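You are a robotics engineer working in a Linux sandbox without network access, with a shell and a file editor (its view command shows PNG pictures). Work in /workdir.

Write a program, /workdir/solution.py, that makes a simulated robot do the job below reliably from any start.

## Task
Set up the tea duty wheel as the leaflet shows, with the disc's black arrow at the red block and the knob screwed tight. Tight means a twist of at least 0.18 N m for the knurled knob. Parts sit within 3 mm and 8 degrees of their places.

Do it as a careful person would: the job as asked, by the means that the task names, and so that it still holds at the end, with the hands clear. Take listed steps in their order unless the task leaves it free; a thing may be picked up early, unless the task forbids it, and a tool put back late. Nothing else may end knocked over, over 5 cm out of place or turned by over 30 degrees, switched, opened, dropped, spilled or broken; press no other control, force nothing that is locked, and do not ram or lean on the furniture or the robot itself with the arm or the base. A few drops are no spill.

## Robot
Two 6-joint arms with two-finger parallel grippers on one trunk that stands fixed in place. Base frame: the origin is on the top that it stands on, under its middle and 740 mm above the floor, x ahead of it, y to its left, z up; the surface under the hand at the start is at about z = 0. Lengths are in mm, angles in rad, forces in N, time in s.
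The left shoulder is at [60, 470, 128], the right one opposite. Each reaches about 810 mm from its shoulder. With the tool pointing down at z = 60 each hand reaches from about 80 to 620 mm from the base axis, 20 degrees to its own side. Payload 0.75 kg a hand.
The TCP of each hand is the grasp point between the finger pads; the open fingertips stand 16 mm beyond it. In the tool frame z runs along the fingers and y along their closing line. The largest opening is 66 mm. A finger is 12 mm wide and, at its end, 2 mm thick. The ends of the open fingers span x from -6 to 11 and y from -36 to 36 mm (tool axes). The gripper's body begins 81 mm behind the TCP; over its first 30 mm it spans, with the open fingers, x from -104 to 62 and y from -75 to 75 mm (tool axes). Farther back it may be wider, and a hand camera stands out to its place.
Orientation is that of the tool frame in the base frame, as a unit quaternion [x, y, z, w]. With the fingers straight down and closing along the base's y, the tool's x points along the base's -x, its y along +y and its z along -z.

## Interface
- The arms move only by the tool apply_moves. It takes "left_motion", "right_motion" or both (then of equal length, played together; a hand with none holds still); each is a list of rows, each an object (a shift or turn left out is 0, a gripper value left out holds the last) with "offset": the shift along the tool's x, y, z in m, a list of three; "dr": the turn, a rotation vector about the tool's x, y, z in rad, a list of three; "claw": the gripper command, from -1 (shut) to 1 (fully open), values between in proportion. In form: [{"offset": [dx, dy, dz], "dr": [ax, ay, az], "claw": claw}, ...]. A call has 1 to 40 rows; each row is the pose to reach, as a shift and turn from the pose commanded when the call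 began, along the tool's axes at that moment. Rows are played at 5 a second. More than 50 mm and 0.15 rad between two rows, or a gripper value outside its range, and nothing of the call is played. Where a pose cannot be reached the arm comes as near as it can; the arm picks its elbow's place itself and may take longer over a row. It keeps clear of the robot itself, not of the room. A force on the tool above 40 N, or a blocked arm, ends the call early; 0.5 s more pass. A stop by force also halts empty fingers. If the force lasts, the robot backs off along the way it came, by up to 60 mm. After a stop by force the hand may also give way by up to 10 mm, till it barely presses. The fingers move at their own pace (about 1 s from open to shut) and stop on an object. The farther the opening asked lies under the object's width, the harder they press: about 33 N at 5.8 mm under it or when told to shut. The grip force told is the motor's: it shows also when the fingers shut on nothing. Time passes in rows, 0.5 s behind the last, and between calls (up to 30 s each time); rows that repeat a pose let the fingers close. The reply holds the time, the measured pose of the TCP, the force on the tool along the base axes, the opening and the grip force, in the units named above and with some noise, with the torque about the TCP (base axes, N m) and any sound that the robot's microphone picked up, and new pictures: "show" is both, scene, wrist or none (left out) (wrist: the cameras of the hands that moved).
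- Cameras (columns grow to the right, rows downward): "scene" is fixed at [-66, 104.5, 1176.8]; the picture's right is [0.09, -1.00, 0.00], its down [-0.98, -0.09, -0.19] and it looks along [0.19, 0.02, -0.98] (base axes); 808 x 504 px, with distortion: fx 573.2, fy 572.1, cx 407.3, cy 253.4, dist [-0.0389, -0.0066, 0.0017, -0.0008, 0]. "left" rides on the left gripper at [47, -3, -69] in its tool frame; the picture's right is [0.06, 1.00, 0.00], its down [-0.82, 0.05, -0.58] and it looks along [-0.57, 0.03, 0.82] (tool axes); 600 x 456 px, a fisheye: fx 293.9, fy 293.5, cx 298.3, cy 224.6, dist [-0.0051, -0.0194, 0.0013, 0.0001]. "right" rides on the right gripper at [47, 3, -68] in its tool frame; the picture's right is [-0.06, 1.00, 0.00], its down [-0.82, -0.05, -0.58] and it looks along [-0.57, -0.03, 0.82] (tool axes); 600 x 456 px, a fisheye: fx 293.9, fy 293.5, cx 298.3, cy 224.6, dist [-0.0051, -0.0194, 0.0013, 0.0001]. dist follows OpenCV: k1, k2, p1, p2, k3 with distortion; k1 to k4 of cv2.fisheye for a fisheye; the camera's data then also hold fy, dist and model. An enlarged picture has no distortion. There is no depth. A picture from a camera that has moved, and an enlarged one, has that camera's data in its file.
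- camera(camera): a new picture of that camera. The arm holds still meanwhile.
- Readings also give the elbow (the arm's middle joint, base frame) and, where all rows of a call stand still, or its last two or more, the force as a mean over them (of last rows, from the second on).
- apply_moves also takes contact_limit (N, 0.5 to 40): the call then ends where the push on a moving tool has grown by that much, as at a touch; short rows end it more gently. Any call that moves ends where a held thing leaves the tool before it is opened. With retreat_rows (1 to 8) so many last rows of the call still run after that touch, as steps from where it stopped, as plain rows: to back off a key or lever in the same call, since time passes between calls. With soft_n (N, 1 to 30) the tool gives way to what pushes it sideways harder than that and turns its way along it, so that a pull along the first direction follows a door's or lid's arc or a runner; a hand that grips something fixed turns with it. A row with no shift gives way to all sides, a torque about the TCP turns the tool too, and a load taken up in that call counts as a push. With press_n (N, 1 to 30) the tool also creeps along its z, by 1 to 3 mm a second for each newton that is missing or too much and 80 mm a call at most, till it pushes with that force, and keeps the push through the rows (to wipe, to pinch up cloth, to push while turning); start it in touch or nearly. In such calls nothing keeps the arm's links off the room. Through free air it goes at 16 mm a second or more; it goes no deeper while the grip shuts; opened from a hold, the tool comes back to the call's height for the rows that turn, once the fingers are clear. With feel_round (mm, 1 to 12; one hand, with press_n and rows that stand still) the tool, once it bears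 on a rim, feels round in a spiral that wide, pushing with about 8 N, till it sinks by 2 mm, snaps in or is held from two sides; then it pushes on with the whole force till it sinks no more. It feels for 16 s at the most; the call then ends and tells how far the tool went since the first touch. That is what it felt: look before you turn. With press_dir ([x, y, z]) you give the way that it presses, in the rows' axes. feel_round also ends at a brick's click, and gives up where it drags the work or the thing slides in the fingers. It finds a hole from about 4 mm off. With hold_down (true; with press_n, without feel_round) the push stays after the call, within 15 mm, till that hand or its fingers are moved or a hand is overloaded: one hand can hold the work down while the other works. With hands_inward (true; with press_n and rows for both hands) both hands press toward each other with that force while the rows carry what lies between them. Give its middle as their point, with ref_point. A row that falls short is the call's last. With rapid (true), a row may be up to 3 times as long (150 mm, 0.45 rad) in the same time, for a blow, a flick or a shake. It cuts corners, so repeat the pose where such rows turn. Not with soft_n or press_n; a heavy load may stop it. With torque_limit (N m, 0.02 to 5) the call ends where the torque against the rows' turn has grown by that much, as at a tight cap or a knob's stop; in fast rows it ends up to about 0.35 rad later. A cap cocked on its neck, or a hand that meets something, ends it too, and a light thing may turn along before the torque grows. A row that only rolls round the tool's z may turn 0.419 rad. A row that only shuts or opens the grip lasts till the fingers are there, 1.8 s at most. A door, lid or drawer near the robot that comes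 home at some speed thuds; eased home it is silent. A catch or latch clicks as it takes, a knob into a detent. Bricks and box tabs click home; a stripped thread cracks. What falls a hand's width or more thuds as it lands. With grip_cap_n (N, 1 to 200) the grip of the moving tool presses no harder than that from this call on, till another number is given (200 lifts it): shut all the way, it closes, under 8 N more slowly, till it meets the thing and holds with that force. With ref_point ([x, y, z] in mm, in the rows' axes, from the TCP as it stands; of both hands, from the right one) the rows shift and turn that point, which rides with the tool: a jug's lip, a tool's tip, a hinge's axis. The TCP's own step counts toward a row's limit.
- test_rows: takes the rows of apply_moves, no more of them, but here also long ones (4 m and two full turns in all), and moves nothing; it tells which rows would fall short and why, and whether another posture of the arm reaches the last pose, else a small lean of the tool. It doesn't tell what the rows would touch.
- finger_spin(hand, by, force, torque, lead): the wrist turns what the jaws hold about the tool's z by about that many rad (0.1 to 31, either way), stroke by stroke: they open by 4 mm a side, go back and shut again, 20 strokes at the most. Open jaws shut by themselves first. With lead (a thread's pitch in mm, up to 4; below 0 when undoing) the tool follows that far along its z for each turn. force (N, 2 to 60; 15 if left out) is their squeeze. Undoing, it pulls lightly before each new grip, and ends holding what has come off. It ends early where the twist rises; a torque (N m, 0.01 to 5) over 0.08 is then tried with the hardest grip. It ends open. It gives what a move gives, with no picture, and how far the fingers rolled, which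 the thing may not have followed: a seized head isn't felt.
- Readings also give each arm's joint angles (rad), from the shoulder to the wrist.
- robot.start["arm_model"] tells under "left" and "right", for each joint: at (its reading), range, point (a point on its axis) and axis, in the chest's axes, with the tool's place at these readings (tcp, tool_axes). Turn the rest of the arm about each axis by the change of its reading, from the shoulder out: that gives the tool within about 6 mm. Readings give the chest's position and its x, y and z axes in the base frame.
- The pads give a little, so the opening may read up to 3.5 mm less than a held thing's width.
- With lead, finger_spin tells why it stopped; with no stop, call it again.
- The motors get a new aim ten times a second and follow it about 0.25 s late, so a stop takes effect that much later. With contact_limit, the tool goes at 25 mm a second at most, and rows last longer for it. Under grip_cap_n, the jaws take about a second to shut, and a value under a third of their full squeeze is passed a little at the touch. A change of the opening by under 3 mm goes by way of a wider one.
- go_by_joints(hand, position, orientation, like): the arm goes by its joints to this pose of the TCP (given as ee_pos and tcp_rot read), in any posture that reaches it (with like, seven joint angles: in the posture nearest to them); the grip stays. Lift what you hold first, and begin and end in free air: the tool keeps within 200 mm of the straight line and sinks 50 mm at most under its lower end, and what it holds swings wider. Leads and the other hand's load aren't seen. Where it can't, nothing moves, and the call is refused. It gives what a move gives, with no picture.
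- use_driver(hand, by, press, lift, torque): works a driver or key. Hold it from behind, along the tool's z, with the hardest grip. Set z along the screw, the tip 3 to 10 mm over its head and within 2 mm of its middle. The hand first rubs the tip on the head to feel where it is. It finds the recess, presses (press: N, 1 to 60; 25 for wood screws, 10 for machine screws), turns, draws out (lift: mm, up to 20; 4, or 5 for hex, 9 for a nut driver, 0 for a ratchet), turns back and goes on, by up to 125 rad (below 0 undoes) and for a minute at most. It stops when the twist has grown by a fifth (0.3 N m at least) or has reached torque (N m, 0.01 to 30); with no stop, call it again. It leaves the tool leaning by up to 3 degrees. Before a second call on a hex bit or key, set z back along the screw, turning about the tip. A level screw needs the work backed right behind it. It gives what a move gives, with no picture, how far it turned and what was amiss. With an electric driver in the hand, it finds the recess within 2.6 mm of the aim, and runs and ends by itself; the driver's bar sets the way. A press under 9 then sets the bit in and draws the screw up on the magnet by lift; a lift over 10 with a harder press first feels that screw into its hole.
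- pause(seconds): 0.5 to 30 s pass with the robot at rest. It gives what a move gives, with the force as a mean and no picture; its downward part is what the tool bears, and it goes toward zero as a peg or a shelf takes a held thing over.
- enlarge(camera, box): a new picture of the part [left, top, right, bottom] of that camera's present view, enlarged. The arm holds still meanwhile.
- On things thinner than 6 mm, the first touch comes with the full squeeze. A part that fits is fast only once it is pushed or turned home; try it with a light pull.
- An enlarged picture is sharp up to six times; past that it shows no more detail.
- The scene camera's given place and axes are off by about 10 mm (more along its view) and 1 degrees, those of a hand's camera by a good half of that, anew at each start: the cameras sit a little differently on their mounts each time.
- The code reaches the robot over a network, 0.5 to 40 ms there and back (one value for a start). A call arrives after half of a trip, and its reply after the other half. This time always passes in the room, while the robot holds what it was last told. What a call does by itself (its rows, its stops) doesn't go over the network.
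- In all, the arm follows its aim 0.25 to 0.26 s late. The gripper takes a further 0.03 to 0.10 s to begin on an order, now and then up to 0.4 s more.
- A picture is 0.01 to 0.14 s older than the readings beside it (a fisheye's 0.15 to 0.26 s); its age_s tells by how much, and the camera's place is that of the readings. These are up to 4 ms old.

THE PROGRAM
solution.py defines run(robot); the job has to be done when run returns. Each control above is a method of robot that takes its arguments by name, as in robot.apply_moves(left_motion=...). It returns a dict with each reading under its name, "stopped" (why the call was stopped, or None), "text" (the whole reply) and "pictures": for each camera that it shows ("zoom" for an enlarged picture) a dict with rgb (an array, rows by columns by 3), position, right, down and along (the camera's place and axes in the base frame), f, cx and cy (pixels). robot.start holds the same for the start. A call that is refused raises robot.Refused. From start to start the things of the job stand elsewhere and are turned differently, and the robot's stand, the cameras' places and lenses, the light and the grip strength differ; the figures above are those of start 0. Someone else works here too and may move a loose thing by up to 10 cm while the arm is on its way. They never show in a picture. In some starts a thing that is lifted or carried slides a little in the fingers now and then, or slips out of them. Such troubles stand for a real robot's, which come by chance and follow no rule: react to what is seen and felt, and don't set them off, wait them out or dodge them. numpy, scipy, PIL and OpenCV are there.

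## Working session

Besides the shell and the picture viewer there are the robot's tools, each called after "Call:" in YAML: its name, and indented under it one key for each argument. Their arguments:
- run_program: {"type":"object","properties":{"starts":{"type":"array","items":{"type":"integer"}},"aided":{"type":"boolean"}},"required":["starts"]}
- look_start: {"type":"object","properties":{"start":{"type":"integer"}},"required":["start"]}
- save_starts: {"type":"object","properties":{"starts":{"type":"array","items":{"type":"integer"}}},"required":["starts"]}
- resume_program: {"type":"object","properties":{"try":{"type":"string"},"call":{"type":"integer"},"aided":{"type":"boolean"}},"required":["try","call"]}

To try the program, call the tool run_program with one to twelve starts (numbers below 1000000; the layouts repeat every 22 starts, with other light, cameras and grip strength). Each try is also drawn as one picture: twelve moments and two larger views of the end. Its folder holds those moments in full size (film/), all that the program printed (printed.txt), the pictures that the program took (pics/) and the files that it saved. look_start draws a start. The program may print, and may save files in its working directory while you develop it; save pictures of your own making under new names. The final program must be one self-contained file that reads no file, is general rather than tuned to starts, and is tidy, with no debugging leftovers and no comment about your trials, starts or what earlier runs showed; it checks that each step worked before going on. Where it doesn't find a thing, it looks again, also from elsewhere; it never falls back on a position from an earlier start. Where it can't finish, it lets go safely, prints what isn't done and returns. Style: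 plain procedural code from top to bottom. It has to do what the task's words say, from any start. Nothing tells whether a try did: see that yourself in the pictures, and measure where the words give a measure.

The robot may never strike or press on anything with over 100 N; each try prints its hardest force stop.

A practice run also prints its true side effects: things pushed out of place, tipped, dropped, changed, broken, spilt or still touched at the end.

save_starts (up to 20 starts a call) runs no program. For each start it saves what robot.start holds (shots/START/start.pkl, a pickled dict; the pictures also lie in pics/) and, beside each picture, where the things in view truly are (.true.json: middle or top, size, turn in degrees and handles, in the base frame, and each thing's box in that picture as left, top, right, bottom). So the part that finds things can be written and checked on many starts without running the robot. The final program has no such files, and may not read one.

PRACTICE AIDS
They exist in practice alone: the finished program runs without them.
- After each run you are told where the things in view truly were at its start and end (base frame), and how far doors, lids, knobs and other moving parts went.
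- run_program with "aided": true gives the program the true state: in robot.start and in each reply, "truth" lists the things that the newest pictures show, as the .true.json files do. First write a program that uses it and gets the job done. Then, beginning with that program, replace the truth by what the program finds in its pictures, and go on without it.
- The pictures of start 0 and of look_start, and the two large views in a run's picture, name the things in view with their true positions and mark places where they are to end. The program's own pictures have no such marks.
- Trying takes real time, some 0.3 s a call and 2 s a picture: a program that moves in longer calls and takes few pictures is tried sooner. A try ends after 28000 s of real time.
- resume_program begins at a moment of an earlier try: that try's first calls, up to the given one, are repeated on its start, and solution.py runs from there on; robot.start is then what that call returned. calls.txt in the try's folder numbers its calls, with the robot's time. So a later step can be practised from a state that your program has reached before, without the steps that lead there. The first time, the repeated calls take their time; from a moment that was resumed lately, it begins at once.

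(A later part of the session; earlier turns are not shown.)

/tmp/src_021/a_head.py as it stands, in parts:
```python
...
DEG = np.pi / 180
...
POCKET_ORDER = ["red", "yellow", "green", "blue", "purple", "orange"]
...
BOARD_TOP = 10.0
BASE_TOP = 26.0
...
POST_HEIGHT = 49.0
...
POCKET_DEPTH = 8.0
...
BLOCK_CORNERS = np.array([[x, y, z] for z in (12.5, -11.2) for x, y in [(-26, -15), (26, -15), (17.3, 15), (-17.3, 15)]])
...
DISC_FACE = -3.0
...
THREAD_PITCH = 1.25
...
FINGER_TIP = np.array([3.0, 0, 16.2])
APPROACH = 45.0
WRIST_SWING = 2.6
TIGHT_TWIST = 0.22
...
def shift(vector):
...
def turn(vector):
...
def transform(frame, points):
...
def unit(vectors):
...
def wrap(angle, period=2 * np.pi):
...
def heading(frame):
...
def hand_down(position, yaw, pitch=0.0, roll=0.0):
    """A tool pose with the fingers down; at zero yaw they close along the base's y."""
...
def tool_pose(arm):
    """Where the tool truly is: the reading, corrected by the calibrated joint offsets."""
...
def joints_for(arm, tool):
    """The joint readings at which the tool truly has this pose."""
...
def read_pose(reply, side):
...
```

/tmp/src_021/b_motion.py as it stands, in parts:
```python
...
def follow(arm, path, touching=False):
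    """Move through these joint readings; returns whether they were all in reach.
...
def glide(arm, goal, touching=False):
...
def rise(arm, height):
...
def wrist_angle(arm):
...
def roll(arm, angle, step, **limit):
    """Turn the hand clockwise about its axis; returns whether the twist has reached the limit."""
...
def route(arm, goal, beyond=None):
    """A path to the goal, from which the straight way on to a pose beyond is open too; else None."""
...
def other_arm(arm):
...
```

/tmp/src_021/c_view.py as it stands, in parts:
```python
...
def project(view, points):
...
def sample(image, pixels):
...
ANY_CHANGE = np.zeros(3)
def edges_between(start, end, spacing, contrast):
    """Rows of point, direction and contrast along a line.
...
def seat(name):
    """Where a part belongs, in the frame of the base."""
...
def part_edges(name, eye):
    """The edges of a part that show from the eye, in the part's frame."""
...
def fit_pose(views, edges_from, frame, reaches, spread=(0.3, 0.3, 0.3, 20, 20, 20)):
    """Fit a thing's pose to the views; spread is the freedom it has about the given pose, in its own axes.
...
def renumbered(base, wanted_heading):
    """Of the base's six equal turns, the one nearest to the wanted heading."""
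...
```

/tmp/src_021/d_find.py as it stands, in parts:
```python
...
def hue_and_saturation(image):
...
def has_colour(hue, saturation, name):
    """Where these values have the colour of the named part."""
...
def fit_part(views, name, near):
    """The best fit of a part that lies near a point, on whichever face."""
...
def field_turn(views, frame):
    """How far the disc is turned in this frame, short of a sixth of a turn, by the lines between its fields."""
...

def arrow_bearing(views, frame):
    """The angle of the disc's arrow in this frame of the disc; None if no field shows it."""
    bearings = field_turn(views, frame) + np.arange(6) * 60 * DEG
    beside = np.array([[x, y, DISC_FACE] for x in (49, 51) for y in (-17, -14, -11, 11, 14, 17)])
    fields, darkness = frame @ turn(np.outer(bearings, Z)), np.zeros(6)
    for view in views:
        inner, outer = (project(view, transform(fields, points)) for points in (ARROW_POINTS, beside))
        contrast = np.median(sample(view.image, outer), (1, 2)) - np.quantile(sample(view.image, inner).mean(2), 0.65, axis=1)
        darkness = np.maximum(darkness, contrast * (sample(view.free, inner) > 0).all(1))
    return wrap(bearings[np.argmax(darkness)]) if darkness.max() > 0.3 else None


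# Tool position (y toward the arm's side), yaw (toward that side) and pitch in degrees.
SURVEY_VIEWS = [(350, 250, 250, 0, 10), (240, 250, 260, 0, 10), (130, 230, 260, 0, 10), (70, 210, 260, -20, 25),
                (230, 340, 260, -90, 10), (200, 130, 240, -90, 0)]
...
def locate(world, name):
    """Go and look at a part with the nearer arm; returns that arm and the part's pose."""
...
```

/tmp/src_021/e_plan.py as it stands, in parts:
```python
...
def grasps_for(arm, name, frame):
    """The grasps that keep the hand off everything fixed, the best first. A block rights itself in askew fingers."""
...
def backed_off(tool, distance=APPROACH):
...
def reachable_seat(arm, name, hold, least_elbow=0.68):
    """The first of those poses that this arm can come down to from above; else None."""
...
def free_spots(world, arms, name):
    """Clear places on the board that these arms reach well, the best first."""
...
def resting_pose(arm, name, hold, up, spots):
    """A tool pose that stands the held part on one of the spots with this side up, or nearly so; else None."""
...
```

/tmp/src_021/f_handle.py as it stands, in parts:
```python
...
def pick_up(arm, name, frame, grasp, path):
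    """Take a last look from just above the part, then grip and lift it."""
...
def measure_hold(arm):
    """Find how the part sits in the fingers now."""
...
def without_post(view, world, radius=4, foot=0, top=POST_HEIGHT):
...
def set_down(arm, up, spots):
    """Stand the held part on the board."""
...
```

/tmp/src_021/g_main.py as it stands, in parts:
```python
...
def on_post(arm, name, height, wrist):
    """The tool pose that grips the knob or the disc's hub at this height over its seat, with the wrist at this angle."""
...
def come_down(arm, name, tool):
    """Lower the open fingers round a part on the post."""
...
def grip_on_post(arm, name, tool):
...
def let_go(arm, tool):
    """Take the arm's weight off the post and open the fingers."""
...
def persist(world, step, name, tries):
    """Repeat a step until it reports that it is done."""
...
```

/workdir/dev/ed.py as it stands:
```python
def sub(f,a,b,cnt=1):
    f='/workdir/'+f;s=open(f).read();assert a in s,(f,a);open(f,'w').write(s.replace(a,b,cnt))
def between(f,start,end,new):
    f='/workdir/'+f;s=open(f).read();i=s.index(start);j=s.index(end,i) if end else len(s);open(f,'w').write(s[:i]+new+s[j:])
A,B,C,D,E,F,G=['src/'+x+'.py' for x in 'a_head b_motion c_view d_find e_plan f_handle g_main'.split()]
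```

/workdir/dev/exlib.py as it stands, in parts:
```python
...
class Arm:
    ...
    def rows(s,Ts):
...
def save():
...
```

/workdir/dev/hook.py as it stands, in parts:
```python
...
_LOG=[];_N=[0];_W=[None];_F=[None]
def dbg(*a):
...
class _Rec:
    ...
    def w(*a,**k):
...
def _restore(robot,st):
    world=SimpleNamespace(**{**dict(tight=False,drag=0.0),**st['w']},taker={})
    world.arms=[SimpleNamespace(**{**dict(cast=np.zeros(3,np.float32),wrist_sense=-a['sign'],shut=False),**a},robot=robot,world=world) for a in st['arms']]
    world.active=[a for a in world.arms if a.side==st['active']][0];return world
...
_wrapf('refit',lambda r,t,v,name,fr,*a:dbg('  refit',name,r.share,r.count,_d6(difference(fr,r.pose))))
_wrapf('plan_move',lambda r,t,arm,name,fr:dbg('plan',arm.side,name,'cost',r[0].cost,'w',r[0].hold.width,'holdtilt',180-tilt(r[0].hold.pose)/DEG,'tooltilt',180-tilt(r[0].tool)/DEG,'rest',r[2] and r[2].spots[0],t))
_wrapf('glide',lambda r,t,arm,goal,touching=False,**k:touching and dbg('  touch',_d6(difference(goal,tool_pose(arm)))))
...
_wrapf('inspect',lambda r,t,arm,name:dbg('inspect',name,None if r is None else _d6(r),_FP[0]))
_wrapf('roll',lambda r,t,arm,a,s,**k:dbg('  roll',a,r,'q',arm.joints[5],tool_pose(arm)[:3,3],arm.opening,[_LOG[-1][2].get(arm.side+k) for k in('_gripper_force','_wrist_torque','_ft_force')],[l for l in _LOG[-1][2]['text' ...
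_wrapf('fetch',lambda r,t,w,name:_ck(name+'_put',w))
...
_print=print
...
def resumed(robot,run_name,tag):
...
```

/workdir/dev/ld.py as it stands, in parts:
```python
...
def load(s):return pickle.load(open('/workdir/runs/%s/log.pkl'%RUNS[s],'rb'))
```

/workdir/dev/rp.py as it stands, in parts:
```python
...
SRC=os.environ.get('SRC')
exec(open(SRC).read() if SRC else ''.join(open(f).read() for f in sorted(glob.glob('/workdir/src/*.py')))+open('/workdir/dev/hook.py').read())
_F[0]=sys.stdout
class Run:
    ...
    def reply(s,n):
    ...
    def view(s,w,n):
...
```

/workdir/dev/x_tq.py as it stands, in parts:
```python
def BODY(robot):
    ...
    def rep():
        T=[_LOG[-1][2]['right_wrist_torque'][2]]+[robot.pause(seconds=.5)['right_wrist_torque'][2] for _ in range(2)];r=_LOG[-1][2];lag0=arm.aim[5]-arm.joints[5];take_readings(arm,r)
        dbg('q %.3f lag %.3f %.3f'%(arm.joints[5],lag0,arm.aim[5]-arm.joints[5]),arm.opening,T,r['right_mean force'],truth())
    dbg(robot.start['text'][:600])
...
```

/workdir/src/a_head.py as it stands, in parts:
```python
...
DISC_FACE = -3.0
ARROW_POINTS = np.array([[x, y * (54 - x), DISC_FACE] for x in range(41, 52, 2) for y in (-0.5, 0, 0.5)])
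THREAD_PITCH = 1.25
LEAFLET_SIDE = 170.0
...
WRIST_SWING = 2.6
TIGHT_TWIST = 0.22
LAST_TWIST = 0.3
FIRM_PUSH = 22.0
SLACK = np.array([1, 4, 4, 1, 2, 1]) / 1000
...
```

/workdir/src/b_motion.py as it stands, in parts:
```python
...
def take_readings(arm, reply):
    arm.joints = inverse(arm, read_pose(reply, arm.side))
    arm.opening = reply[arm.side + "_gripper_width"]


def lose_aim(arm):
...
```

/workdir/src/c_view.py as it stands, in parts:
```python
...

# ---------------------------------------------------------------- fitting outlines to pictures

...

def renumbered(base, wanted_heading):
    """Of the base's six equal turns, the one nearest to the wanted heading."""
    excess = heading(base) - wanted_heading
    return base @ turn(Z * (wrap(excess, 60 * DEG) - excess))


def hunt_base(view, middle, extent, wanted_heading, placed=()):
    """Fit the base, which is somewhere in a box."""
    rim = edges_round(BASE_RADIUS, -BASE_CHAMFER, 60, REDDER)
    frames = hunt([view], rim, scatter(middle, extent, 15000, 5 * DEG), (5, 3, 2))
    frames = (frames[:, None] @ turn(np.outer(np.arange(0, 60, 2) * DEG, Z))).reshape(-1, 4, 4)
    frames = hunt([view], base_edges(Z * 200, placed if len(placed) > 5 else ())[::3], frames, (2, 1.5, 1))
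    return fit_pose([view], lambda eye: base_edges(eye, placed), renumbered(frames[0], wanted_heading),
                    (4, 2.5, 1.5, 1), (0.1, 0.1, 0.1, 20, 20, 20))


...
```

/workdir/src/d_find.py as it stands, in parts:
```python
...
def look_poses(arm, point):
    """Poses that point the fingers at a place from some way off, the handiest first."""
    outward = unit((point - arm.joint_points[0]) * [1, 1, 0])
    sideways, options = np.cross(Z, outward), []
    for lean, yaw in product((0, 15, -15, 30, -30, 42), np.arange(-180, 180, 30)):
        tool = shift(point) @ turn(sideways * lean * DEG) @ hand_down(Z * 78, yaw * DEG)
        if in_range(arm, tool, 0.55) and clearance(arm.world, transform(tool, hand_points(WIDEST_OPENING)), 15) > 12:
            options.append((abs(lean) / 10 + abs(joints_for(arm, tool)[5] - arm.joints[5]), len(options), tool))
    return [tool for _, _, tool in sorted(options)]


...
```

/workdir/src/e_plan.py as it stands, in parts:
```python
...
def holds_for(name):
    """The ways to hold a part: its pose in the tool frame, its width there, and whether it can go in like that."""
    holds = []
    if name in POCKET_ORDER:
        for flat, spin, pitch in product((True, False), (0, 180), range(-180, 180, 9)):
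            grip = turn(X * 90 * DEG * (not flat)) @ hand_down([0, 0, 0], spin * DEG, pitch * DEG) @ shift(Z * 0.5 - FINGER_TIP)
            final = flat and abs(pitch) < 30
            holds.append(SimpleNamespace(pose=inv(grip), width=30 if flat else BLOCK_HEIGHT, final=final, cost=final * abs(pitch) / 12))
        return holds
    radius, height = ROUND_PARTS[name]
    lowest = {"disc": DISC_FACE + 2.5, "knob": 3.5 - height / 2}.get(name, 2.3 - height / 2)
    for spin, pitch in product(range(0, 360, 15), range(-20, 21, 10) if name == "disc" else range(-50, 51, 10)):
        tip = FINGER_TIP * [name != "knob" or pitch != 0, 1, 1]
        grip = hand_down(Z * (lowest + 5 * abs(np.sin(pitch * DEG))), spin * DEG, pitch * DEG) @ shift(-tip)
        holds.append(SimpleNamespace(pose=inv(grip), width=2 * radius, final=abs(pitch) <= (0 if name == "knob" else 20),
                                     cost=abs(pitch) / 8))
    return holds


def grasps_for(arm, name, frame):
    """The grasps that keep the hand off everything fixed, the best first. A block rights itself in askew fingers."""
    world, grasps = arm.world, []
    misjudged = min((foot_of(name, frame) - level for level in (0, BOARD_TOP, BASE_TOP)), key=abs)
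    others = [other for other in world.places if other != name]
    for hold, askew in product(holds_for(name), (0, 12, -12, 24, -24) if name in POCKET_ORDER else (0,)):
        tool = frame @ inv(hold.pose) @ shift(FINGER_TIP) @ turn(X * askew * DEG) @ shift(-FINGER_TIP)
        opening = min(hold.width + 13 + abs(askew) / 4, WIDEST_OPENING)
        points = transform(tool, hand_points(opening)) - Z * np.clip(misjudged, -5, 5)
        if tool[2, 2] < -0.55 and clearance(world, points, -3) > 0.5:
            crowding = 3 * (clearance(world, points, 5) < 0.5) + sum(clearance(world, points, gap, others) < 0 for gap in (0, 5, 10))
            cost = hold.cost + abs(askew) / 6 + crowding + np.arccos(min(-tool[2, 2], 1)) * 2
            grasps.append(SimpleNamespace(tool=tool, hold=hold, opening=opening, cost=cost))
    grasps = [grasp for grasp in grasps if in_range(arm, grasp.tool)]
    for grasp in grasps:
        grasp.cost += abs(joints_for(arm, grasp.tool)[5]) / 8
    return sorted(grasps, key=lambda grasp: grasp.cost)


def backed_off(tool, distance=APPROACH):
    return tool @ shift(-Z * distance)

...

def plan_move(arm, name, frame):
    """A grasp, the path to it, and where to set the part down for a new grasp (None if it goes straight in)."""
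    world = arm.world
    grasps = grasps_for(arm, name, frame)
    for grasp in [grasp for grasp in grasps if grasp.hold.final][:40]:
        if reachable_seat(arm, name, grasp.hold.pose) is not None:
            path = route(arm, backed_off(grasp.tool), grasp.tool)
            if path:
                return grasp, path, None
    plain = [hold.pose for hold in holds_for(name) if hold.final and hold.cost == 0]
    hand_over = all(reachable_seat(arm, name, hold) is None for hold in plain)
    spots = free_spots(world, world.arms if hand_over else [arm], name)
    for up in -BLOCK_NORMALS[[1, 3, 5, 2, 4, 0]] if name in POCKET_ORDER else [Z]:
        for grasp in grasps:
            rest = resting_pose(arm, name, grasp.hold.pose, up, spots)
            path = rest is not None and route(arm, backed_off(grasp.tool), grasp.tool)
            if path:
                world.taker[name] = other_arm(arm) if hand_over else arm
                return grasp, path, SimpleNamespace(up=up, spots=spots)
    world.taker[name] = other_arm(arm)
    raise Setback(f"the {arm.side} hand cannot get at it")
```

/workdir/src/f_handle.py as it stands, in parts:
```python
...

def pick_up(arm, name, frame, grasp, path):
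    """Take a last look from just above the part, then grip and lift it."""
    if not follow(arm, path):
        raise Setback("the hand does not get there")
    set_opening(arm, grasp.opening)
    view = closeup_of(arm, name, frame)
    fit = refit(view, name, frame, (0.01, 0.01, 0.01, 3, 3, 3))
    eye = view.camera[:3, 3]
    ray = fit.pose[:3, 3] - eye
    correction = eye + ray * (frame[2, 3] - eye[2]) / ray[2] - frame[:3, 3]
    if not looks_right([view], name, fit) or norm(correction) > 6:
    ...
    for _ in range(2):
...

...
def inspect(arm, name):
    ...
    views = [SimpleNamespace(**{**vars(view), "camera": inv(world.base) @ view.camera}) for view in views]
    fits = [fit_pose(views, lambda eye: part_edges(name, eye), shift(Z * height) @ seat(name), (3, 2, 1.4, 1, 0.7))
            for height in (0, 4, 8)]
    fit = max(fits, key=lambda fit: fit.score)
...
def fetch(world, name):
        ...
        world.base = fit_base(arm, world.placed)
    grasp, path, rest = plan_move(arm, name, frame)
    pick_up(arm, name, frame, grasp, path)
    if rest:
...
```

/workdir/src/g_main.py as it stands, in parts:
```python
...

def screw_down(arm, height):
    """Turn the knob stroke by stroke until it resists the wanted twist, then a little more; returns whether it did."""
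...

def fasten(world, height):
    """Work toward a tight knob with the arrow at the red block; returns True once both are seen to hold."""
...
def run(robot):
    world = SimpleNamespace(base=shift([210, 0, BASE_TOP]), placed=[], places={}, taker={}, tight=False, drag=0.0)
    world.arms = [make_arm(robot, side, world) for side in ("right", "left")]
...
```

Call:
resume_program:
  try: "021_start95"
  call: 360

```text
start 95: the program ran to its end; ended at 597 s after 70 calls; force stops 0; side effects: none; picture: runs/022_start95/film.png
truly, at the start (base frame, mm): wheel base middle [202.0, -17.0, 43.0], turned 2.0 degrees; red name block middle [244.0, 168.0, 23.0], turned -138.0 degrees; yellow name block middle [212.0, 267.0, 23.0], turned -128.0 degrees; green name block middle [319.0, 274.0, 23.0], turned 110.0 degrees; blue name block middle [172.0, 203.0, 23.0], turned -176.0 degrees; purple name block middle [309.0, 366.0, 23.0], turned 1.0 degrees; orange name block middle [180.0, 403.0, 19.0], turned -128.0 degrees; black spacer middle [33.0, -168.0, 5.0], turned 109.0 degrees; duty disc middle [255.0, -227.0, 19.0], turned -74.0 degrees; pink washer middle [117.0, -170.0, 15.0], turned 16.0 degrees; knurled knob middle [127.0, -301.0, 19.0], turned -42.0 degrees; tea duty wheel leaflet middle [543.0, 420.0, 133.0], turned -90.0 degrees; teal work board middle [270.0, 20.0, 5.0], turned -90.0 degrees
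truly, at the end (base frame, mm): wheel base middle [202.0, -17.0, 43.0], turned 2.0 degrees; red name block middle [132.0, 20.0, 30.0], turned -118.0 degrees; yellow name block middle [135.0, -58.0, 30.0], turned -58.0 degrees; green name block middle [205.0, -95.0, 30.0], turned 2.0 degrees; blue name block middle [172.0, 203.0, 23.0], turned -176.0 degrees; purple name block middle [309.0, 366.0, 23.0], turned 1.0 degrees; orange name block middle [180.0, 403.0, 19.0], turned -128.0 degrees; black spacer middle [33.0, -168.0, 5.0], turned 109.0 degrees; duty disc middle [255.0, -227.0, 19.0], turned -74.0 degrees; pink washer middle [117.0, -170.0, 15.0], turned 16.0 degrees; knurled knob middle [127.0, -301.0, 19.0], turned -42.0 degrees; tea duty wheel leaflet middle [543.0, 420.0, 133.0], turned -90.0 degrees; teal work board middle [270.0, 20.0, 5.0], turned -90.0 degrees
calls 70 wall 51 cpu 11
```

```bash
cd /workdir; cat runs/022*/dbg.txt | cut -c1-220
```

```text
[20] fit_part orange 0.94 292 [189.29 400.54  20.42] near [186. 400.  20.] tilt 14.13 1.35
[20] [[ -0.61   0.79   0.01 189.29]
 [ -0.77  -0.59   0.24 400.54]
 [  0.2    0.14   0.97  20.42]
 [  0.     0.     0.     1.  ]]
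[20] cross 0 -48 .(-43) .(-48) .(-52) .(-56) .(-58)
[20] cross 0 -36 .(-31) .(-36) .(-41) .(-44) .(-45)
[20] cross 0 -24 .(-19) .(-24) .(-29) .(-32) .(-33)
[25] cross 0 24 X2.0(26) X2.0(21) X2.0(17) X1.0(14) X2.0(14)
[30] cross 0 36 X2.0(37) X1.0(32) X2.0(29) X1.0(26) X2.0(26)
[35] cross 0 48 OK(48) OK(44) X8.0(40) X10.0(38) X3.0(38)
[40] cross 180 -48 X4.0(37) X10.0(38) X7.0(40) OK(44) OK(49)
[45] cross 180 -36 X4.0(25) X4.0(26) X7.0(29) X5.0(33) X4.0(38)
[50] cross 180 -24 X8.0(13) X2.0(14) X6.0(17) X5.0(21) X7.0(27)
[50] cross 180 24 .(-34) .(-32) .(-28) .(-23) .(-18)
[50] cross 180 36 .(-46) .(-44) .(-40) .(-35) .(-29)
[50] cross 180 48 .(-58) .(-56) .(-51) .(-46) .(-41)
[55] long 90 -13 .(-62) .(-51) .(-40) .(-29) .(-17) .(-5) X5.0(5) X10.0(17) OK(29) OK(40) OK(52)
[60] long 90 0 .(-63) .(-52) .(-40) .(-29) .(-17) .(-6) OK(5) OK(17) OK(29) OK(40) OK(52)
[65] long 270 -13 p1.0(52) p2.0(40) X1.0(29) X1.0(17) X1.0(5) .(-5) .(-17) .(-29) .(-40) .(-51) .(-62)
[70] long 270 0 OK(52) p1.0(40) p2.0(29) p1.0(17) X1.0(5) .(-5) .(-17) .(-29) .(-40) .(-52) .(-63)
```

```bash
cd /workdir; cat > dev/x_near.py <<'EOF'
def BODY(robot):
    world=resumed(robot,'021_start95','red');world.placed.append('red');world.places['red']=[]
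    arm,frame=locate(world,'orange')
    grip=hand_down([0,0,0],90*DEG,24*DEG)@shift(Z*3-FINGER_TIP)
    g=SimpleNamespace(tool=frame@grip,hold=SimpleNamespace(pose=inv(grip),width=52),opening=65)
    path=route(arm,backed_off(g.tool),g.tool)
    dbg(path is not None)
    pick_up(arm,'orange',frame,g,path)
    measure_hold(arm);dbg(arm.opening)
    set_down(arm,Z,free_spots(world,[arm],'orange'))
EOF
./mk dev/x_near.py
```

```text
(no output)
```

Call:
resume_program:
  try: "021_start95"
  call: 360

```text
start 95: the program ran to its end; ended at 613 s after 31 calls; force stops 0; side effects: none; picture: runs/023_start95/film.png
truly, at the start (base frame, mm): wheel base middle [202.0, -17.0, 43.0], turned 2.0 degrees; red name block middle [244.0, 168.0, 23.0], turned -138.0 degrees; yellow name block middle [212.0, 267.0, 23.0], turned -128.0 degrees; green name block middle [319.0, 274.0, 23.0], turned 110.0 degrees; blue name block middle [172.0, 203.0, 23.0], turned -176.0 degrees; purple name block middle [309.0, 366.0, 23.0], turned 1.0 degrees; orange name block middle [180.0, 403.0, 19.0], turned -128.0 degrees; black spacer middle [33.0, -168.0, 5.0], turned 109.0 degrees; duty disc middle [255.0, -227.0, 19.0], turned -74.0 degrees; pink washer middle [117.0, -170.0, 15.0], turned 16.0 degrees; knurled knob middle [127.0, -301.0, 19.0], turned -42.0 degrees; tea duty wheel leaflet middle [543.0, 420.0, 133.0], turned -90.0 degrees; teal work board middle [270.0, 20.0, 5.0], turned -90.0 degrees
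truly, at the end (base frame, mm): wheel base middle [202.0, -17.0, 43.0], turned 2.0 degrees; red name block middle [132.0, 20.0, 30.0], turned -118.0 degrees; yellow name block middle [135.0, -58.0, 30.0], turned -58.0 degrees; green name block middle [205.0, -95.0, 30.0], turned 2.0 degrees; blue name block middle [172.0, 203.0, 23.0], turned -176.0 degrees; purple name block middle [309.0, 366.0, 23.0], turned 1.0 degrees; orange name block middle [285.0, 113.0, 23.0], turned -149.0 degrees; black spacer middle [33.0, -168.0, 5.0], turned 109.0 degrees; duty disc middle [255.0, -227.0, 19.0], turned -74.0 degrees; pink washer middle [117.0, -170.0, 15.0], turned 16.0 degrees; knurled knob middle [127.0, -301.0, 19.0], turned -42.0 degrees; teal work board middle [270.0, 20.0, 5.0], turned -90.0 degrees; tea duty wheel leaflet middle [543.0, 420.0, 133.0], turned -90.0 degrees
calls 31 wall 46 cpu 6
```

```bash
cd /workdir; cat runs/023*/dbg.txt | cut -c1-220; ls runs/023*/pics; ./py dev/mont.py 2 0.8 /tmp/a.png $(ls runs/023*/pics/*.png | tail -2)
```

```text
[13] fit_part orange 0.92 227 [189.42 400.45  19.75] near [186. 400.  20.] tilt 14.78 1.91
[14] True
[18]   refit orange 0.99 96 [-0.05 -0.04  0.01 -1.1   0.3   0.1 ]
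[20]   touch [ 0.29  0.06 -0.25  0.07 -0.11  0.13]
[22] picked 45.50
[24]   refit orange 0.97 77 [ 0.69 -0.18 -0.5  -0.29  0.   -0.5 ]
[24] 45.50
[29]   touch [-0.07 -0.13 -0.02  0.7   0.15 -2.31]
[31] released
403_left.json
403_left.png
410_zoom.json
410_zoom.png
416_zoom.json
416_zoom.png
421_zoom.json
421_zoom.png
428_zoom.json
428_zoom.png
```

View /tmp/a.png

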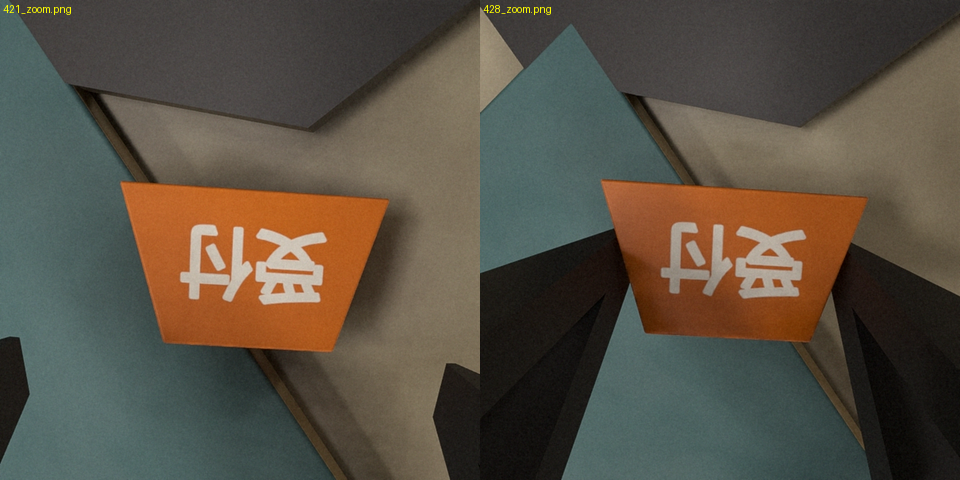

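```bash
cd /workdir; cat > dev/mkarrow.py <<'EOF'
"""collect view pairs of the disc on the wheel with its pose -> /tmp/arrow.pkl"""
exec(open('/workdir/dev/rp.py').read())
import re
_F[0]=None
out=[]
for d in sorted(glob.glob('/workdir/runs/021_*')+glob.glob('/workdir/runs/019_*')):
    nm=os.path.basename(d);R=Run(nm)
    if 'disc' not in R.st:continue
    L=open(d+'/dbg.txt').read().split('\n');w=R.world('disc');base=None;k=0
    for l in L:
        m=re.match(r'\[(\d+)\]   base \[(.*?)\] (\S+)',l)
        if m: base=shift([float(x) for x in m.group(2).split()])@turn(Z*float(m.group(3))*DEG)
        m=re.match(r'\[(\d+)\] inspect disc',l)
        m2=re.match(r'\[(\d+)\] fit_part disc \S+ \d+ \[(.*?)\]',l)
        if m:
            n=int(m.group(1));P=[p for p in R.pics if p<=n][-4:];w.base=base
            views=[without_post(R.view(w,p),w,13,seat("washer")[2,3]-4,POST_HEIGHT+13) for p in (P[0],P[2])]
            f=fit_pose(views,lambda eye:part_edges('disc',eye),base@seat('disc'),(3,2,1.4,1,.7))
        elif m2:
            n=int(m2.group(1));P=[p for p in R.pics if p<=n][-2:];views=[R.view(w,p) for p in P]
            f=fit_part(views,'disc',np.array([float(x) for x in m2.group(2).split()]))
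        else:continue
        for v in views:v.image=(np.exp(v.image)-8).round().clip(0,255).astype(np.uint8)
        out.append((nm,n,bool(m),views,f.pose))
pickle.dump(out,open('/tmp/arrow.pkl','wb'));_print(len(out))
EOF
./py dev/mkarrow.py; cat > /tmp/t.py <<'EOF'
exec(open('/workdir/dev/rp.py').read())
C=pickle.load(open('/tmp/arrow.pkl','rb'));acc=[]
G=np.stack(np.meshgrid(np.arange(-30,30,.1),np.arange(20,62,.1),indexing='ij'),-1);G=np.dstack([G[...,1],G[...,0],np.full(G.shape[:2],DISC_FACE)])
for nm,n,on,views,fr in C:
    for v in views:v.image=np.log(v.image.astype(np.float32)+8)
    b=arrow_bearing(views,fr)
    if b is None:continue
    for v in views:
        px=project(v,transform(fr@turn(Z*b),G.reshape(-1,3))).reshape(G.shape[:2]+(2,))
        if (sample(v.free,px)>0).mean()>.97:acc.append(np.exp(sample(v.image,px))-8)
im=np.median(acc,0).clip(0,255).astype(np.uint8).copy();_print(len(acc))
for x in range(20,62,2):cv2.line(im,((x-20)*10,0),((x-20)*10,600 if x%10==0 else 10),(255,0,0))
for y in range(-30,30,10):cv2.line(im,(0,(y+30)*10),(420,(y+30)*10),(255,0,0))
Image.fromarray(im).save('/tmp/a.png')
EOF
./py /tmp/t.py
```

```text
82
76
```

View /tmp/a.png

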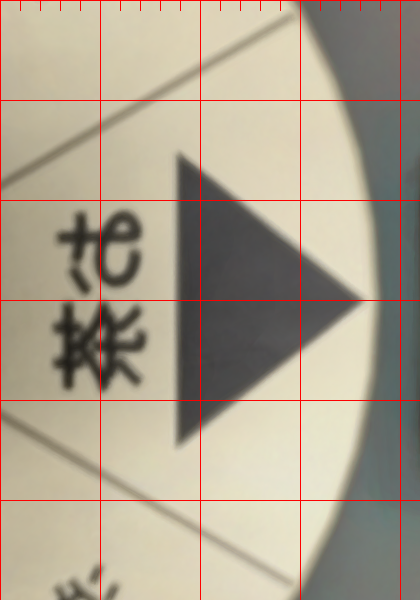

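```bash
cd /workdir; cat > /tmp/e3.py <<'EOF'
from ed import *
between(A,"ARROW_POINTS =","THREAD_PITCH","ARROW_CORNERS = np.array([[37.7, -15, DISC_FACE], [56.7, 0, DISC_FACE], [37.7, 15, DISC_FACE]])\n")
between(D,"def arrow_bearing","# Tool position (y toward",'''def arrow_bearing(views, frame):
    """The angle of the disc's arrow in this frame of the disc; None if no field shows its outline."""
    bearings = field_turn(views, frame) + np.arange(6) * 60 * DEG
    edges = np.vstack([edges_between(ARROW_CORNERS[k - 1], ARROW_CORNERS[k], 1.5, ANY_CHANGE)[2:-2] for k in range(3)])
    inward, contrasts = 1.3 * np.cross(Z, edges[:, 3:6]), np.zeros(6)
    for view, field in product(views, range(6)):
        sides = project(view, transform(frame @ turn(Z * bearings[field]), [edges[:, :3] - inward, edges[:, :3] + inward]))
        outer, inner = sample(view.image, sides).mean(2)[:, (sample(view.free, sides) > 0).all(0)]
        if len(inner) > len(edges) / 2:
            contrasts[field] = max(contrasts[field], np.quantile(outer - inner, 0.3))
    return wrap(bearings[np.argmax(contrasts)]) if contrasts.max() > 0.04 + 2 * np.sort(contrasts)[-2] else None


''')
EOF
./py /tmp/e3.py; cat > /tmp/t.py <<'EOF'
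exec(open('/workdir/dev/rp.py').read())
import inspect as _i
src=open('/workdir/src/d_find.py').read();s=src[src.index('def arrow_bearing'):src.index('# Tool position (y')]
exec(s.replace('def arrow_bearing','def ab').replace('    return wrap(','    return contrasts\n    return wrap('))
C=pickle.load(open('/tmp/arrow.pkl','rb'));rows=[]
for nm,n,on,views,fr in C:
    for v in views:v.image=np.log(v.image.astype(np.float32)+8)
    c=np.sort(ab(views,fr));b=arrow_bearing(views,fr)
    rows.append((c[-1],c[-2],nm,n,on,None if b is None else round((heading(fr)+b)/DEG)))
for r in sorted(rows)[:14]:_print('%.3f %.3f'%r[:2],r[2:])
_print(np.sort([r[1] for r in rows])[-10:])
EOF
./py /tmp/t.py
```

```text
0.012 0.007 ('021_start88', 934, True, None)
0.015 0.013 ('021_start88', 1034, True, None)
0.027 0.020 ('021_start88', 884, True, None)
0.030 0.014 ('021_start92', 726, True, None)
0.049 0.008 ('021_start88', 1009, True, None)
0.070 0.010 ('021_start88', 1084, True, -211)
0.169 0.007 ('021_start96', 1060, True, -181)
0.208 0.019 ('021_start96', 1198, True, -183)
0.626 0.005 ('021_start94', 526, False, -185)
0.641 0.010 ('021_start88', 959, True, -212)
0.672 0.008 ('021_start88', 984, True, -212)
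0.691 0.026 ('021_start99', 685, True, 179)
0.700 0.003 ('021_start88', 1059, True, -212)
0.701 0.005 ('021_start88', 909, True, -212)
[0.03 0.03 0.03 0.03 0.04 0.04 0.04 0.04 0.05 0.06]
```

```bash
cd /workdir; cat > /tmp/e4.py <<'EOF'
from ed import *
sub(A,"TIGHT_TWIST = 0.22\nLAST_TWIST = 0.3\n","TIGHT_TWIST = 0.18\nWRIST_FRICTION = 0.05\n")
sub(B,'''    arm.opening = reply[arm.side + "_gripper_width"]
''','''    arm.opening = reply[arm.side + "_gripper_width"]
    arm.twist = -read_pose(reply, arm.side)[:3, 2] @ reply[arm.side + "_wrist_torque"]
''')
between(G,"def screw_down","def fasten",'''def tighten(arm):
    """Turn on in small steps while the wrist has room; returns whether the twist has clearly passed what is asked."""
    excess = 0
    while excess < 0.14 and wrist_angle(arm) < WRIST_SWING:
        roll(arm, 0.1, 0.04)
        excess += max(arm.twist - WRIST_FRICTION - TIGHT_TWIST, 0)
    return excess >= 0.14


def screw_down(arm, height):
    """Turn the knob stroke by stroke; a light push keeps the base from turning along. Returns whether it is tight."""
    tight = False
    come_down(arm, "knob", on_post(arm, "knob", height, -WRIST_SWING))
    for _ in range(14):
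        tool = on_post(arm, "knob", height, -WRIST_SWING)
        roll(arm, -WRIST_SWING - wrist_angle(arm), 0.4)
        grip_on_post(arm, "knob", tool)
        glide(arm, shift(-Z * 4) @ tool_pose(arm), touching=True)
        tight = roll(arm, 2 * WRIST_SWING - 1.2, 0.12, torque_limit=0.1) and tighten(arm)
        height = max(0, height - THREAD_PITCH * (wrist_angle(arm) + WRIST_SWING) / (2 * np.pi))
        let_go(arm, tool)
        if tight:
            break
    rise(arm, APPROACH)
    return tight


''')
between(C,"def renumbered","def hunt_base",'''def renumbered(view, base, wanted_heading, placed):
    """Of the base's six equal turns, the one at which the placed blocks show their colours, else the nearest."""
    excess = heading(base) - wanted_heading
    frames = base @ turn(np.outer(wrap(excess, 60 * DEG) - excess + np.arange(6) * 60 * DEG, Z))
    top, votes = np.vstack([BLOCK_CORNERS[:4] * [size, size, 1] for size in (0.6, 0.7, 0.8, 0.9)]), 6.0 * np.eye(6)[0]
    for name in {"green", "yellow", "blue", "purple"} & set(placed):
        pixels = project(view, transform(frames @ seat(name), top))
        votes += (has_colour(*hue_and_saturation(sample(view.image, pixels)), name) & (sample(view.free, pixels) > 0)).sum(1)
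    return frames[np.argmax(votes)]


''')
sub(C,"renumbered(frames[0], wanted_heading),","renumbered(view, frames[0], wanted_heading, placed),")
sub(E,'''        return holds
    radius''','''        for spin, pitch in product((90, 270), range(-30, 31, 10)):
            grip = hand_down([0, 0, 0], spin * DEG, pitch * DEG) @ shift(Z * 3 - FINGER_TIP)
            holds.append(SimpleNamespace(pose=inv(grip), width=52, final=False, cost=6))
        return holds
    radius''')
sub(D,'''            options.append((abs(lean) / 10 + abs(joints_for(arm, tool)[5] - arm.joints[5]), len(options), tool))
''','''            effort = abs(lean) / 10 + abs(joints_for(arm, tool)[5] - arm.joints[5])
            options.append((effort + arm.world.random.random(), len(options), tool))
''')
sub(D,'"""Poses that point the fingers at a place from some way off, the handiest first."""','"""Poses that point the fingers at a place from some way off: handy ones first, but not the same each time."""')
sub(G,"taker={}, tight=False, drag=0.0)","taker={}, tight=False, drag=0.0,\n                            random=np.random.default_rng(0))")
sub(E,'''    grasps = grasps_for(arm, name, frame)
    for grasp in [grasp for grasp in grasps if grasp.hold.final][:40]:
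        if reachable_seat(arm, name, grasp.hold.pose) is not None:
            path = route(arm, backed_off(grasp.tool), grasp.tool)
            if path:
                return grasp, path, None
''','''    grasps = grasps_for(arm, name, frame)
    for grasp in [grasp for grasp in grasps if grasp.hold.final][:40]:
        if reachable_seat(arm, name, grasp.hold.pose) is not None and open_to(arm, grasp):
            return grasp, None
''')
sub(E,'''        for grasp in grasps:
            rest = resting_pose(arm, name, grasp.hold.pose, up, spots)
            path = rest is not None and route(arm, backed_off(grasp.tool), grasp.tool)
            if path:
                world.taker[name] = other_arm(arm) if hand_over else arm
                return grasp, path, SimpleNamespace(up=up, spots=spots)
''','''        for grasp in grasps:
            if not grasp.barred and resting_pose(arm, name, grasp.hold.pose, up, spots) is not None and open_to(arm, grasp):
                world.taker[name] = other_arm(arm) if hand_over else arm
                return grasp, SimpleNamespace(up=up, spots=spots)
''')
sub(E,'''def plan_move(arm, name, frame):
    """A grasp, the path to it, and where''','''def open_to(arm, grasp):
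    """Whether the arm can get to a grasp; notes the path there, or that there is none."""
    grasp.path = route(arm, backed_off(grasp.tool), grasp.tool)
    grasp.barred = grasp.path is None
    return not grasp.barred


def plan_move(arm, name, frame):
    """A grasp, and where''')
sub(E,"opening=opening, cost=cost))","opening=opening, cost=cost, barred=False))")
sub(F,"def pick_up(arm, name, frame, grasp, path):","def pick_up(arm, name, frame, grasp):")
sub(F,"if not follow(arm, path):","if not follow(arm, grasp.path):")
sub(F,"""    grasp, path, rest = plan_move(arm, name, frame)
    pick_up(arm, name, frame, grasp, path)""","""    grasp, rest = plan_move(arm, name, frame)
    pick_up(arm, name, frame, grasp)""")
sub('dev/hook.py',"'rest',r[2] and r[2].spots[0]","'rest',r[1] and r[1].spots[0]")
sub('dev/hook.py',"dict(tight=False,drag=0.0)","dict(tight=False,drag=0.0,random=np.random.default_rng(0))")
sub('dev/hook.py',"arm.opening,[_LOG[-1][2].get","arm.opening,'twist',arm.twist,[_LOG[-1][2].get")
EOF
./py /tmp/e4.py; ./mk; grep -h "plan\|PRINT" runs/021_start{88,94,96,97,107,100}/dbg.txt | grep -v "rest None" | cut -c1-200
```

```text
[425] plan left blue cost 1.43 w 25.00 holdtilt 90.00 tooltilt 35.21 rest [320. 130.  10.] 2.89
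[457] plan left blue cost 2.43 w 30 holdtilt 54.00 tooltilt 40.14 rest [320. 130.  10.] 3.24
[746] PRINT knob: the arrow cannot be made out
[771] PRINT knob: the arrow cannot be made out
[884] PRINT knob: the arrow cannot be made out
[909] PRINT knob: the arrow cannot be made out
[934] PRINT knob: the arrow cannot be made out
[959] PRINT knob: the arrow cannot be made out
[984] PRINT knob: the arrow cannot be made out
[1009] PRINT knob: the arrow cannot be made out
[1034] PRINT knob: the arrow cannot be made out
[1059] PRINT knob: the arrow cannot be made out
[1134] PRINT Not done: knob
[764] plan right knob cost 3.50 w 24.60 holdtilt 20.00 tooltilt 26.26 rest [ 250. -130.   10.] 3.46
[771] PRINT knob: the right arm does not reach far enough
[934] PRINT The wheel is set up.
[893] plan right washer cost 1.78 w 24.00 holdtilt 10.00 tooltilt 10.90 rest [ 300. -110.   10.] 102.68
[1035] PRINT knob: the arrow cannot be made out
[1060] PRINT knob: the arrow cannot be made out
[1173] PRINT knob: the arrow cannot be made out
[1200] PRINT The wheel is set up.
[972] plan right knob cost 1.52 w 24.60 holdtilt 10.00 tooltilt 7.21 rest [ 270. -150.   10.] 32.69
[978] PRINT knob: the right arm does not reach far enough
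[1130] plan right knob cost 1.57 w 24.60 holdtilt 10.00 tooltilt 8.64 rest [ 270. -150.   10.] 35.50
[1136] PRINT knob: the right arm does not reach far enough
[1294] plan right knob cost 1.58 w 24.60 holdtilt 10.00 tooltilt 9.08 rest [ 270. -150.   10.] 31.72
[1461] PRINT The wheel is set up.
[219] PRINT green: the right hand cannot get at it
[403] plan left orange cost 2.76 w 30 holdtilt 162.00 tooltilt 20.65 rest [280. 160.  10.] 19.32
[435] plan left orange cost 0.96 w 30 holdtilt 72.00 tooltilt 24.38 rest [280. 160.  10.] 4.09
[793] plan left purple cost 4.23 w 30 holdtilt 54.00 tooltilt 54.03 rest [280. 160.  10.] 75.53
[1276] PRINT The wheel is set up.
[336] PRINT orange: the left arm does not reach far enough
[812] PRINT The wheel is set up.
```

```bash
cd /workdir; awk -F'[][]' '$2>=130 && $2<=260' runs/021_start107/dbg.txt | grep -v "  base\|touch" | cut -c1-200 | head -20; echo ...; awk -F'[][]' '$2>=370 && $2<=860' runs/021_start107/dbg.txt | grep -v "  base" | cut -c1-200 | head -60; echo; awk -F'[][]' '$2>=820 && $2<=1345' runs/021_start97/dbg.txt | cut -c1-200 | head -40
```

```text
[154] survey 20.25 {'disc': [(241, -192)], 'red': [(278, 228), (318, 228)], 'yellow': [(82, 248), (-152, -400), (-154, 408), (-152, -302)], 'green': [(174, 270)], 'blue': [(94, 172), (166, 354), (124,
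[154] CHECKPOINT survey
[154] INSTALLED first look True 60.18
[154] CHECKPOINT first look
[165] fit_part green 0.77 266 [173.25 269.29  23.28] near [174. 270.  20.] tilt 1.01 2.43
[167] plan left green cost 0.15 w 30 holdtilt 0.00 tooltilt 1.01 rest None 1.20
[171]   refit green 1.00 147 [ 0.1  -0.1   0.04 -0.45 -0.4  -1.48]
[175] picked 29.10
[181]   refit green 1.00 119 [-0.06 -0.29  0.   -0.76 -0.37 -7.99]
[188]   refit green 1.00 119 [ 0.32 -0.44 -0.09  0.17  0.05  0.13]
[193] released
[193] CHECKPOINT green_put
[205] inspect green [ 6.41 -0.68 -0.16 -0.5   0.57 -0.45] share 0.60 184
[218] fit_part green 0.82 280 [260.24 -45.57  29.16] near [259.89 -46.12  29.66] tilt 1.13 2.52
[219] PRINT green: the right hand cannot get at it
[232] inspect green [ 1.19 -0.03  0.17 -0.19  0.   -0.96] share 0.87 269
[232] INSTALLED green True 15.50
[232] CHECKPOINT green
[243] fit_part yellow 0.80 237 [ 80.77 247.83  12.98] near [ 82. 248.  20.] tilt 0.21 2.17
[245] plan left yellow cost 0.18 w 30 holdtilt 0.00 tooltilt 0.21 rest None 0.86
...
[403] plan left orange cost 2.76 w 30 holdtilt 162.00 tooltilt 20.65 rest [280. 160.  10.] 19.32
[407]   refit orange 0.89 134 [ 0.99  0.08 -0.25  0.36 -0.8   1.95]
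[409]   touch [-0.19  0.01  0.23 -0.29 -0.33 -0.19]
[411] picked 29.10
[413]   refit orange 1.00 67 [ 0.36 -1.31  1.14 -0.21 -0.51 -0.33]
[419]   touch [-0.29  0.01  0.08 -2.21  0.39 -1.34]
[421] released
[421] CHECKPOINT orange_put
[430] fit_part orange 0.84 294 [278.75 154.28  32.13] near [280.33 159.86  33.2 ] tilt 90.01 12.02
[435] plan left orange cost 0.96 w 30 holdtilt 72.00 tooltilt 24.38 rest [280. 160.  10.] 4.09
[439]   refit orange 0.73 51 [-0.03 -0.01 -0.14 -0.94  0.81  0.3 ]
[441]   touch [ 0.04 -0.03  0.16 -1.17  0.45  1.12]
[442]   touch [ 0.38  0.3   0.09 -0.3  -0.75  1.36]
[444] picked 29.10
[446]   refit orange 0.92 109 [0.34 1.6  0.59 0.76 0.25 0.01]
[452]   touch [ 0.16  0.23 -0.26 -1.57  0.46 -2.3 ]
[454] released
[454] CHECKPOINT orange_put
[463] fit_part orange 0.80 239 [280.45 156.17  24.46] near [279.83 159.03  28.04] tilt 1.84 2.79
[465] plan left orange cost 0.12 w 30 holdtilt 0.00 tooltilt 1.84 rest None 1.20
[469]   refit orange 0.92 135 [ 0.53 -0.84  0.38 -0.67 -0.46 -1.36]
[471]   touch [-0.12 -0.13 -0.35 -0.97  0.07  0.06]
[473] picked 29.10
[479]   refit orange 1.00 117 [ 0.8  -0.89 -0.04 -0.97 -0.35 -0.65]
[486]   refit orange 0.99 115 [ 0.43 -0.59  0.5   0.19  0.27  0.22]
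[489]   touch [-0.06  0.01  0.16  0.12  0.44 -0.23]
[490]   touch [-0.2   0.1   0.16 -0.29 -0.03 -0.12]
[492] released
[492] CHECKPOINT orange_put
[504] inspect orange [ 2.76  2.98 -0.6  -0.11  0.18  1.06] share 0.69 214
[504] INSTALLED orange True 61.52
[504] CHECKPOINT orange
[523] fit_part purple 0.73 254 [147.64 363.94  23.89] near [144. 368.  20.] tilt 1.26 12.95
[793] plan left purple cost 4.23 w 30 holdtilt 54.00 tooltilt 54.03 rest [280. 160.  10.] 75.53
[798]   refit purple 0.92 180 [-0.26  0.83 -0.13  1.2  -0.88 -0.3 ]
[800]   touch [-0.17  0.15  0.15  0.69  0.27 -0.41]
[802] picked 29.10
[804]   refit purple 0.86 84 [-0.55  0.39  0.84 -0.07 -0.01  1.26]
[809]   touch [-0.15  0.27  0.26 -1.36 -1.1  -3.31]
[811] released
[811] CHECKPOINT purple_put
[820] fit_part purple 0.90 267 [282.05 158.47  23.2 ] near [280.27 160.35  28.  ] tilt 1.11 2.73
[822] plan left purple cost 0.10 w 30 holdtilt 0.00 tooltilt 1.11 rest None 1.16
[826]   refit purple 1.00 147 [-0.04 -0.45 -0.03  0.7   0.57 -0.21]
[828]   touch [-0.06  0.06 -0.31 -0.06 -0.51  0.31]
[830] picked 28.90
[836]   refit purple 0.98 114 [ 0.03 -0.61 -0.    0.82  0.24  0.1 ]
[843]   refit purple 1.00 115 [ 0.37  0.26  0.07 -0.32  0.1   0.6 ]
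[846]   touch [-0.15 -0.02 -0.04 -0.23  0.1  -0.92]
[847]   touch [-0.12  0.08 -0.14 -0.57 -0.26 -1.03]
[849] released
[849] CHECKPOINT purple_put

[825] fit_part knob 0.65 117 [ 119.16 -358.01   19.84] near [ 116. -362.   20.] tilt 4.20 3.74
[825] fit_part spacer 0.46 105 [ 119.28 -356.31   23.03] near [ 116. -362.   20.] tilt 30.94 3.36
[972] plan right knob cost 1.52 w 24.60 holdtilt 10.00 tooltilt 7.21 rest [ 270. -150.   10.] 32.69
[976]   refit knob 0.89 80 [ 0.03 -0.01  0.   -0.17  0.01 -0.61]
[978] PRINT knob: the right arm does not reach far enough
[992] fit_part knob 0.82 147 [ 119.27 -358.33   19.36] near [ 119.16 -358.01   19.84] tilt 1.40 2.56
[1130] plan right knob cost 1.57 w 24.60 holdtilt 10.00 tooltilt 8.64 rest [ 270. -150.   10.] 35.50
[1134]   refit knob 0.82 74 [-0.01  0.05 -0.   -0.28 -0.15 -0.07]
[1136] PRINT knob: the right arm does not reach far enough
[1150] fit_part knob 0.79 143 [ 119.16 -358.49   19.59] near [ 119.27 -358.33   19.36] tilt 0.92 2.44
[1150] fit_part spacer 0.40 91 [ 120.09 -360.37   23.3 ] near [ 119.27 -358.33   19.36] tilt 25.30 1.88
[1294] plan right knob cost 1.58 w 24.60 holdtilt 10.00 tooltilt 9.08 rest [ 270. -150.   10.] 31.72
[1298]   refit knob 0.82 74 [-0.04  0.02 -0.   -0.2  -0.32 -0.42]
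[1300]   touch [ 0.12  0.34  0.01 -0.95 -0.87 -0.53]
[1302] picked 24.80
[1304]   refit knob 0.97 68 [-0.19 -0.41  0.    0.03 -1.13 -0.85]
[1309]   touch [ 0.07  0.16 -0.07  0.01  0.18 -1.3 ]
[1311] released
[1311] CHECKPOINT knob_put
[1320] fit_part knob 0.68 123 [ 269.58 -150.67   19.52] near [ 269.98 -150.69   16.84] tilt 2.69 3.54
[1320] fit_part spacer 0.38 87 [ 270.3  -151.9    23.17] near [ 269.98 -150.69   16.84] tilt 23.42 2.98
[1322] plan right knob cost 0.10 w 24.60 holdtilt 0.00 tooltilt 2.69 rest None 2.73
[1326]   refit knob 0.72 65 [-0.04 -0.09 -0.    0.26 -0.19  0.59]
[1328]   touch [-0.22 -0.15 -0.02 -0.27  0.07 -0.69]
[1330] picked 23.80
[1335]   refit knob 0.99 70 [-1.97 -1.32  0.    0.48 -0.42 -1.19]
[1337]   base [192.8  -19.41  25.73] -179.53 0.01 share 0.88 95
[1342]   refit knob 0.97 69 [-1.33 -0.42  0.    0.11 -0.43 -0.38]
[1345]   touch [-0.06  0.01  0.   -0.39  0.1  -0.99]
```

```bash
cd /workdir; cat > /tmp/e5.py <<'EOF'
from ed import *
sub(E,'''    """Whether the arm can get to a grasp; notes the path there, or that there is none."""
    grasp.path = route(arm, backed_off(grasp.tool), grasp.tool)
''','''    """Whether the arm can get to a grasp with some room to spare; notes the path there, or that there is none."""
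    to_robot = min(((part - grasp.tool[:3, 3]) * [1, 1, 0] for part in (arm.joint_points[0], np.zeros(3))), key=norm)
    nearer = shift(3 * unit(to_robot) - Z) @ grasp.tool
    grasp.path = route(arm, backed_off(nearer), nearer)
''')
sub(E,"for level in (0, BOARD_TOP, BASE_TOP)), key=abs)","for level in (0, BOARD_TOP, BASE_TOP - POCKET_DEPTH, BASE_TOP)), key=abs)")
sub(F,'''    fits = [fit_pose(views, lambda eye: part_edges(name, eye), shift(Z * height) @ seat(name), (3, 2, 1.4, 1, 0.7))
''','''    fits = [fit_pose(views, lambda eye: seated_edges(name, eye), shift(Z * height) @ seat(name), (3, 2, 1.4, 1, 0.7))
''')
sub(C,'''# ---------------------------------------------------------------- fitting outlines''','''def seated_edges(name, eye):
    """The edges that still show when the part is in its place."""
    edges = part_edges(name, eye)
    return edges[edges[:, 2] + seat(name)[2, 3] > (2 if name in POCKET_ORDER else -1)]


# ---------------------------------------------------------------- fitting outlines''')
EOF
./py /tmp/e5.py; cat > dev/x_knob.py <<'EOF'
def BODY(robot):
    import glob
    for d in glob.glob('/workdir/runs/021_*'):
        D=_pk.load(open(d+'/log.pkl','rb'))
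        if 'knob_put' in D['st'] and abs(D['log'][D['st']['knob_put']['n']-1][2]['time']-robot.start['time'])<.2:break
    dbg(d)
    world=resumed(robot,d.split('/')[-1],'knob_put')
    dbg(persist(world,advance,'knob',14))
EOF
./mk dev/x_knob.py; grep -h "CHECKPOINT knob_put" runs/021_start{88,98,100}/dbg.txt
```

```text
[722] CHECKPOINT knob_put
[787] CHECKPOINT knob_put
[700] CHECKPOINT knob_put
```

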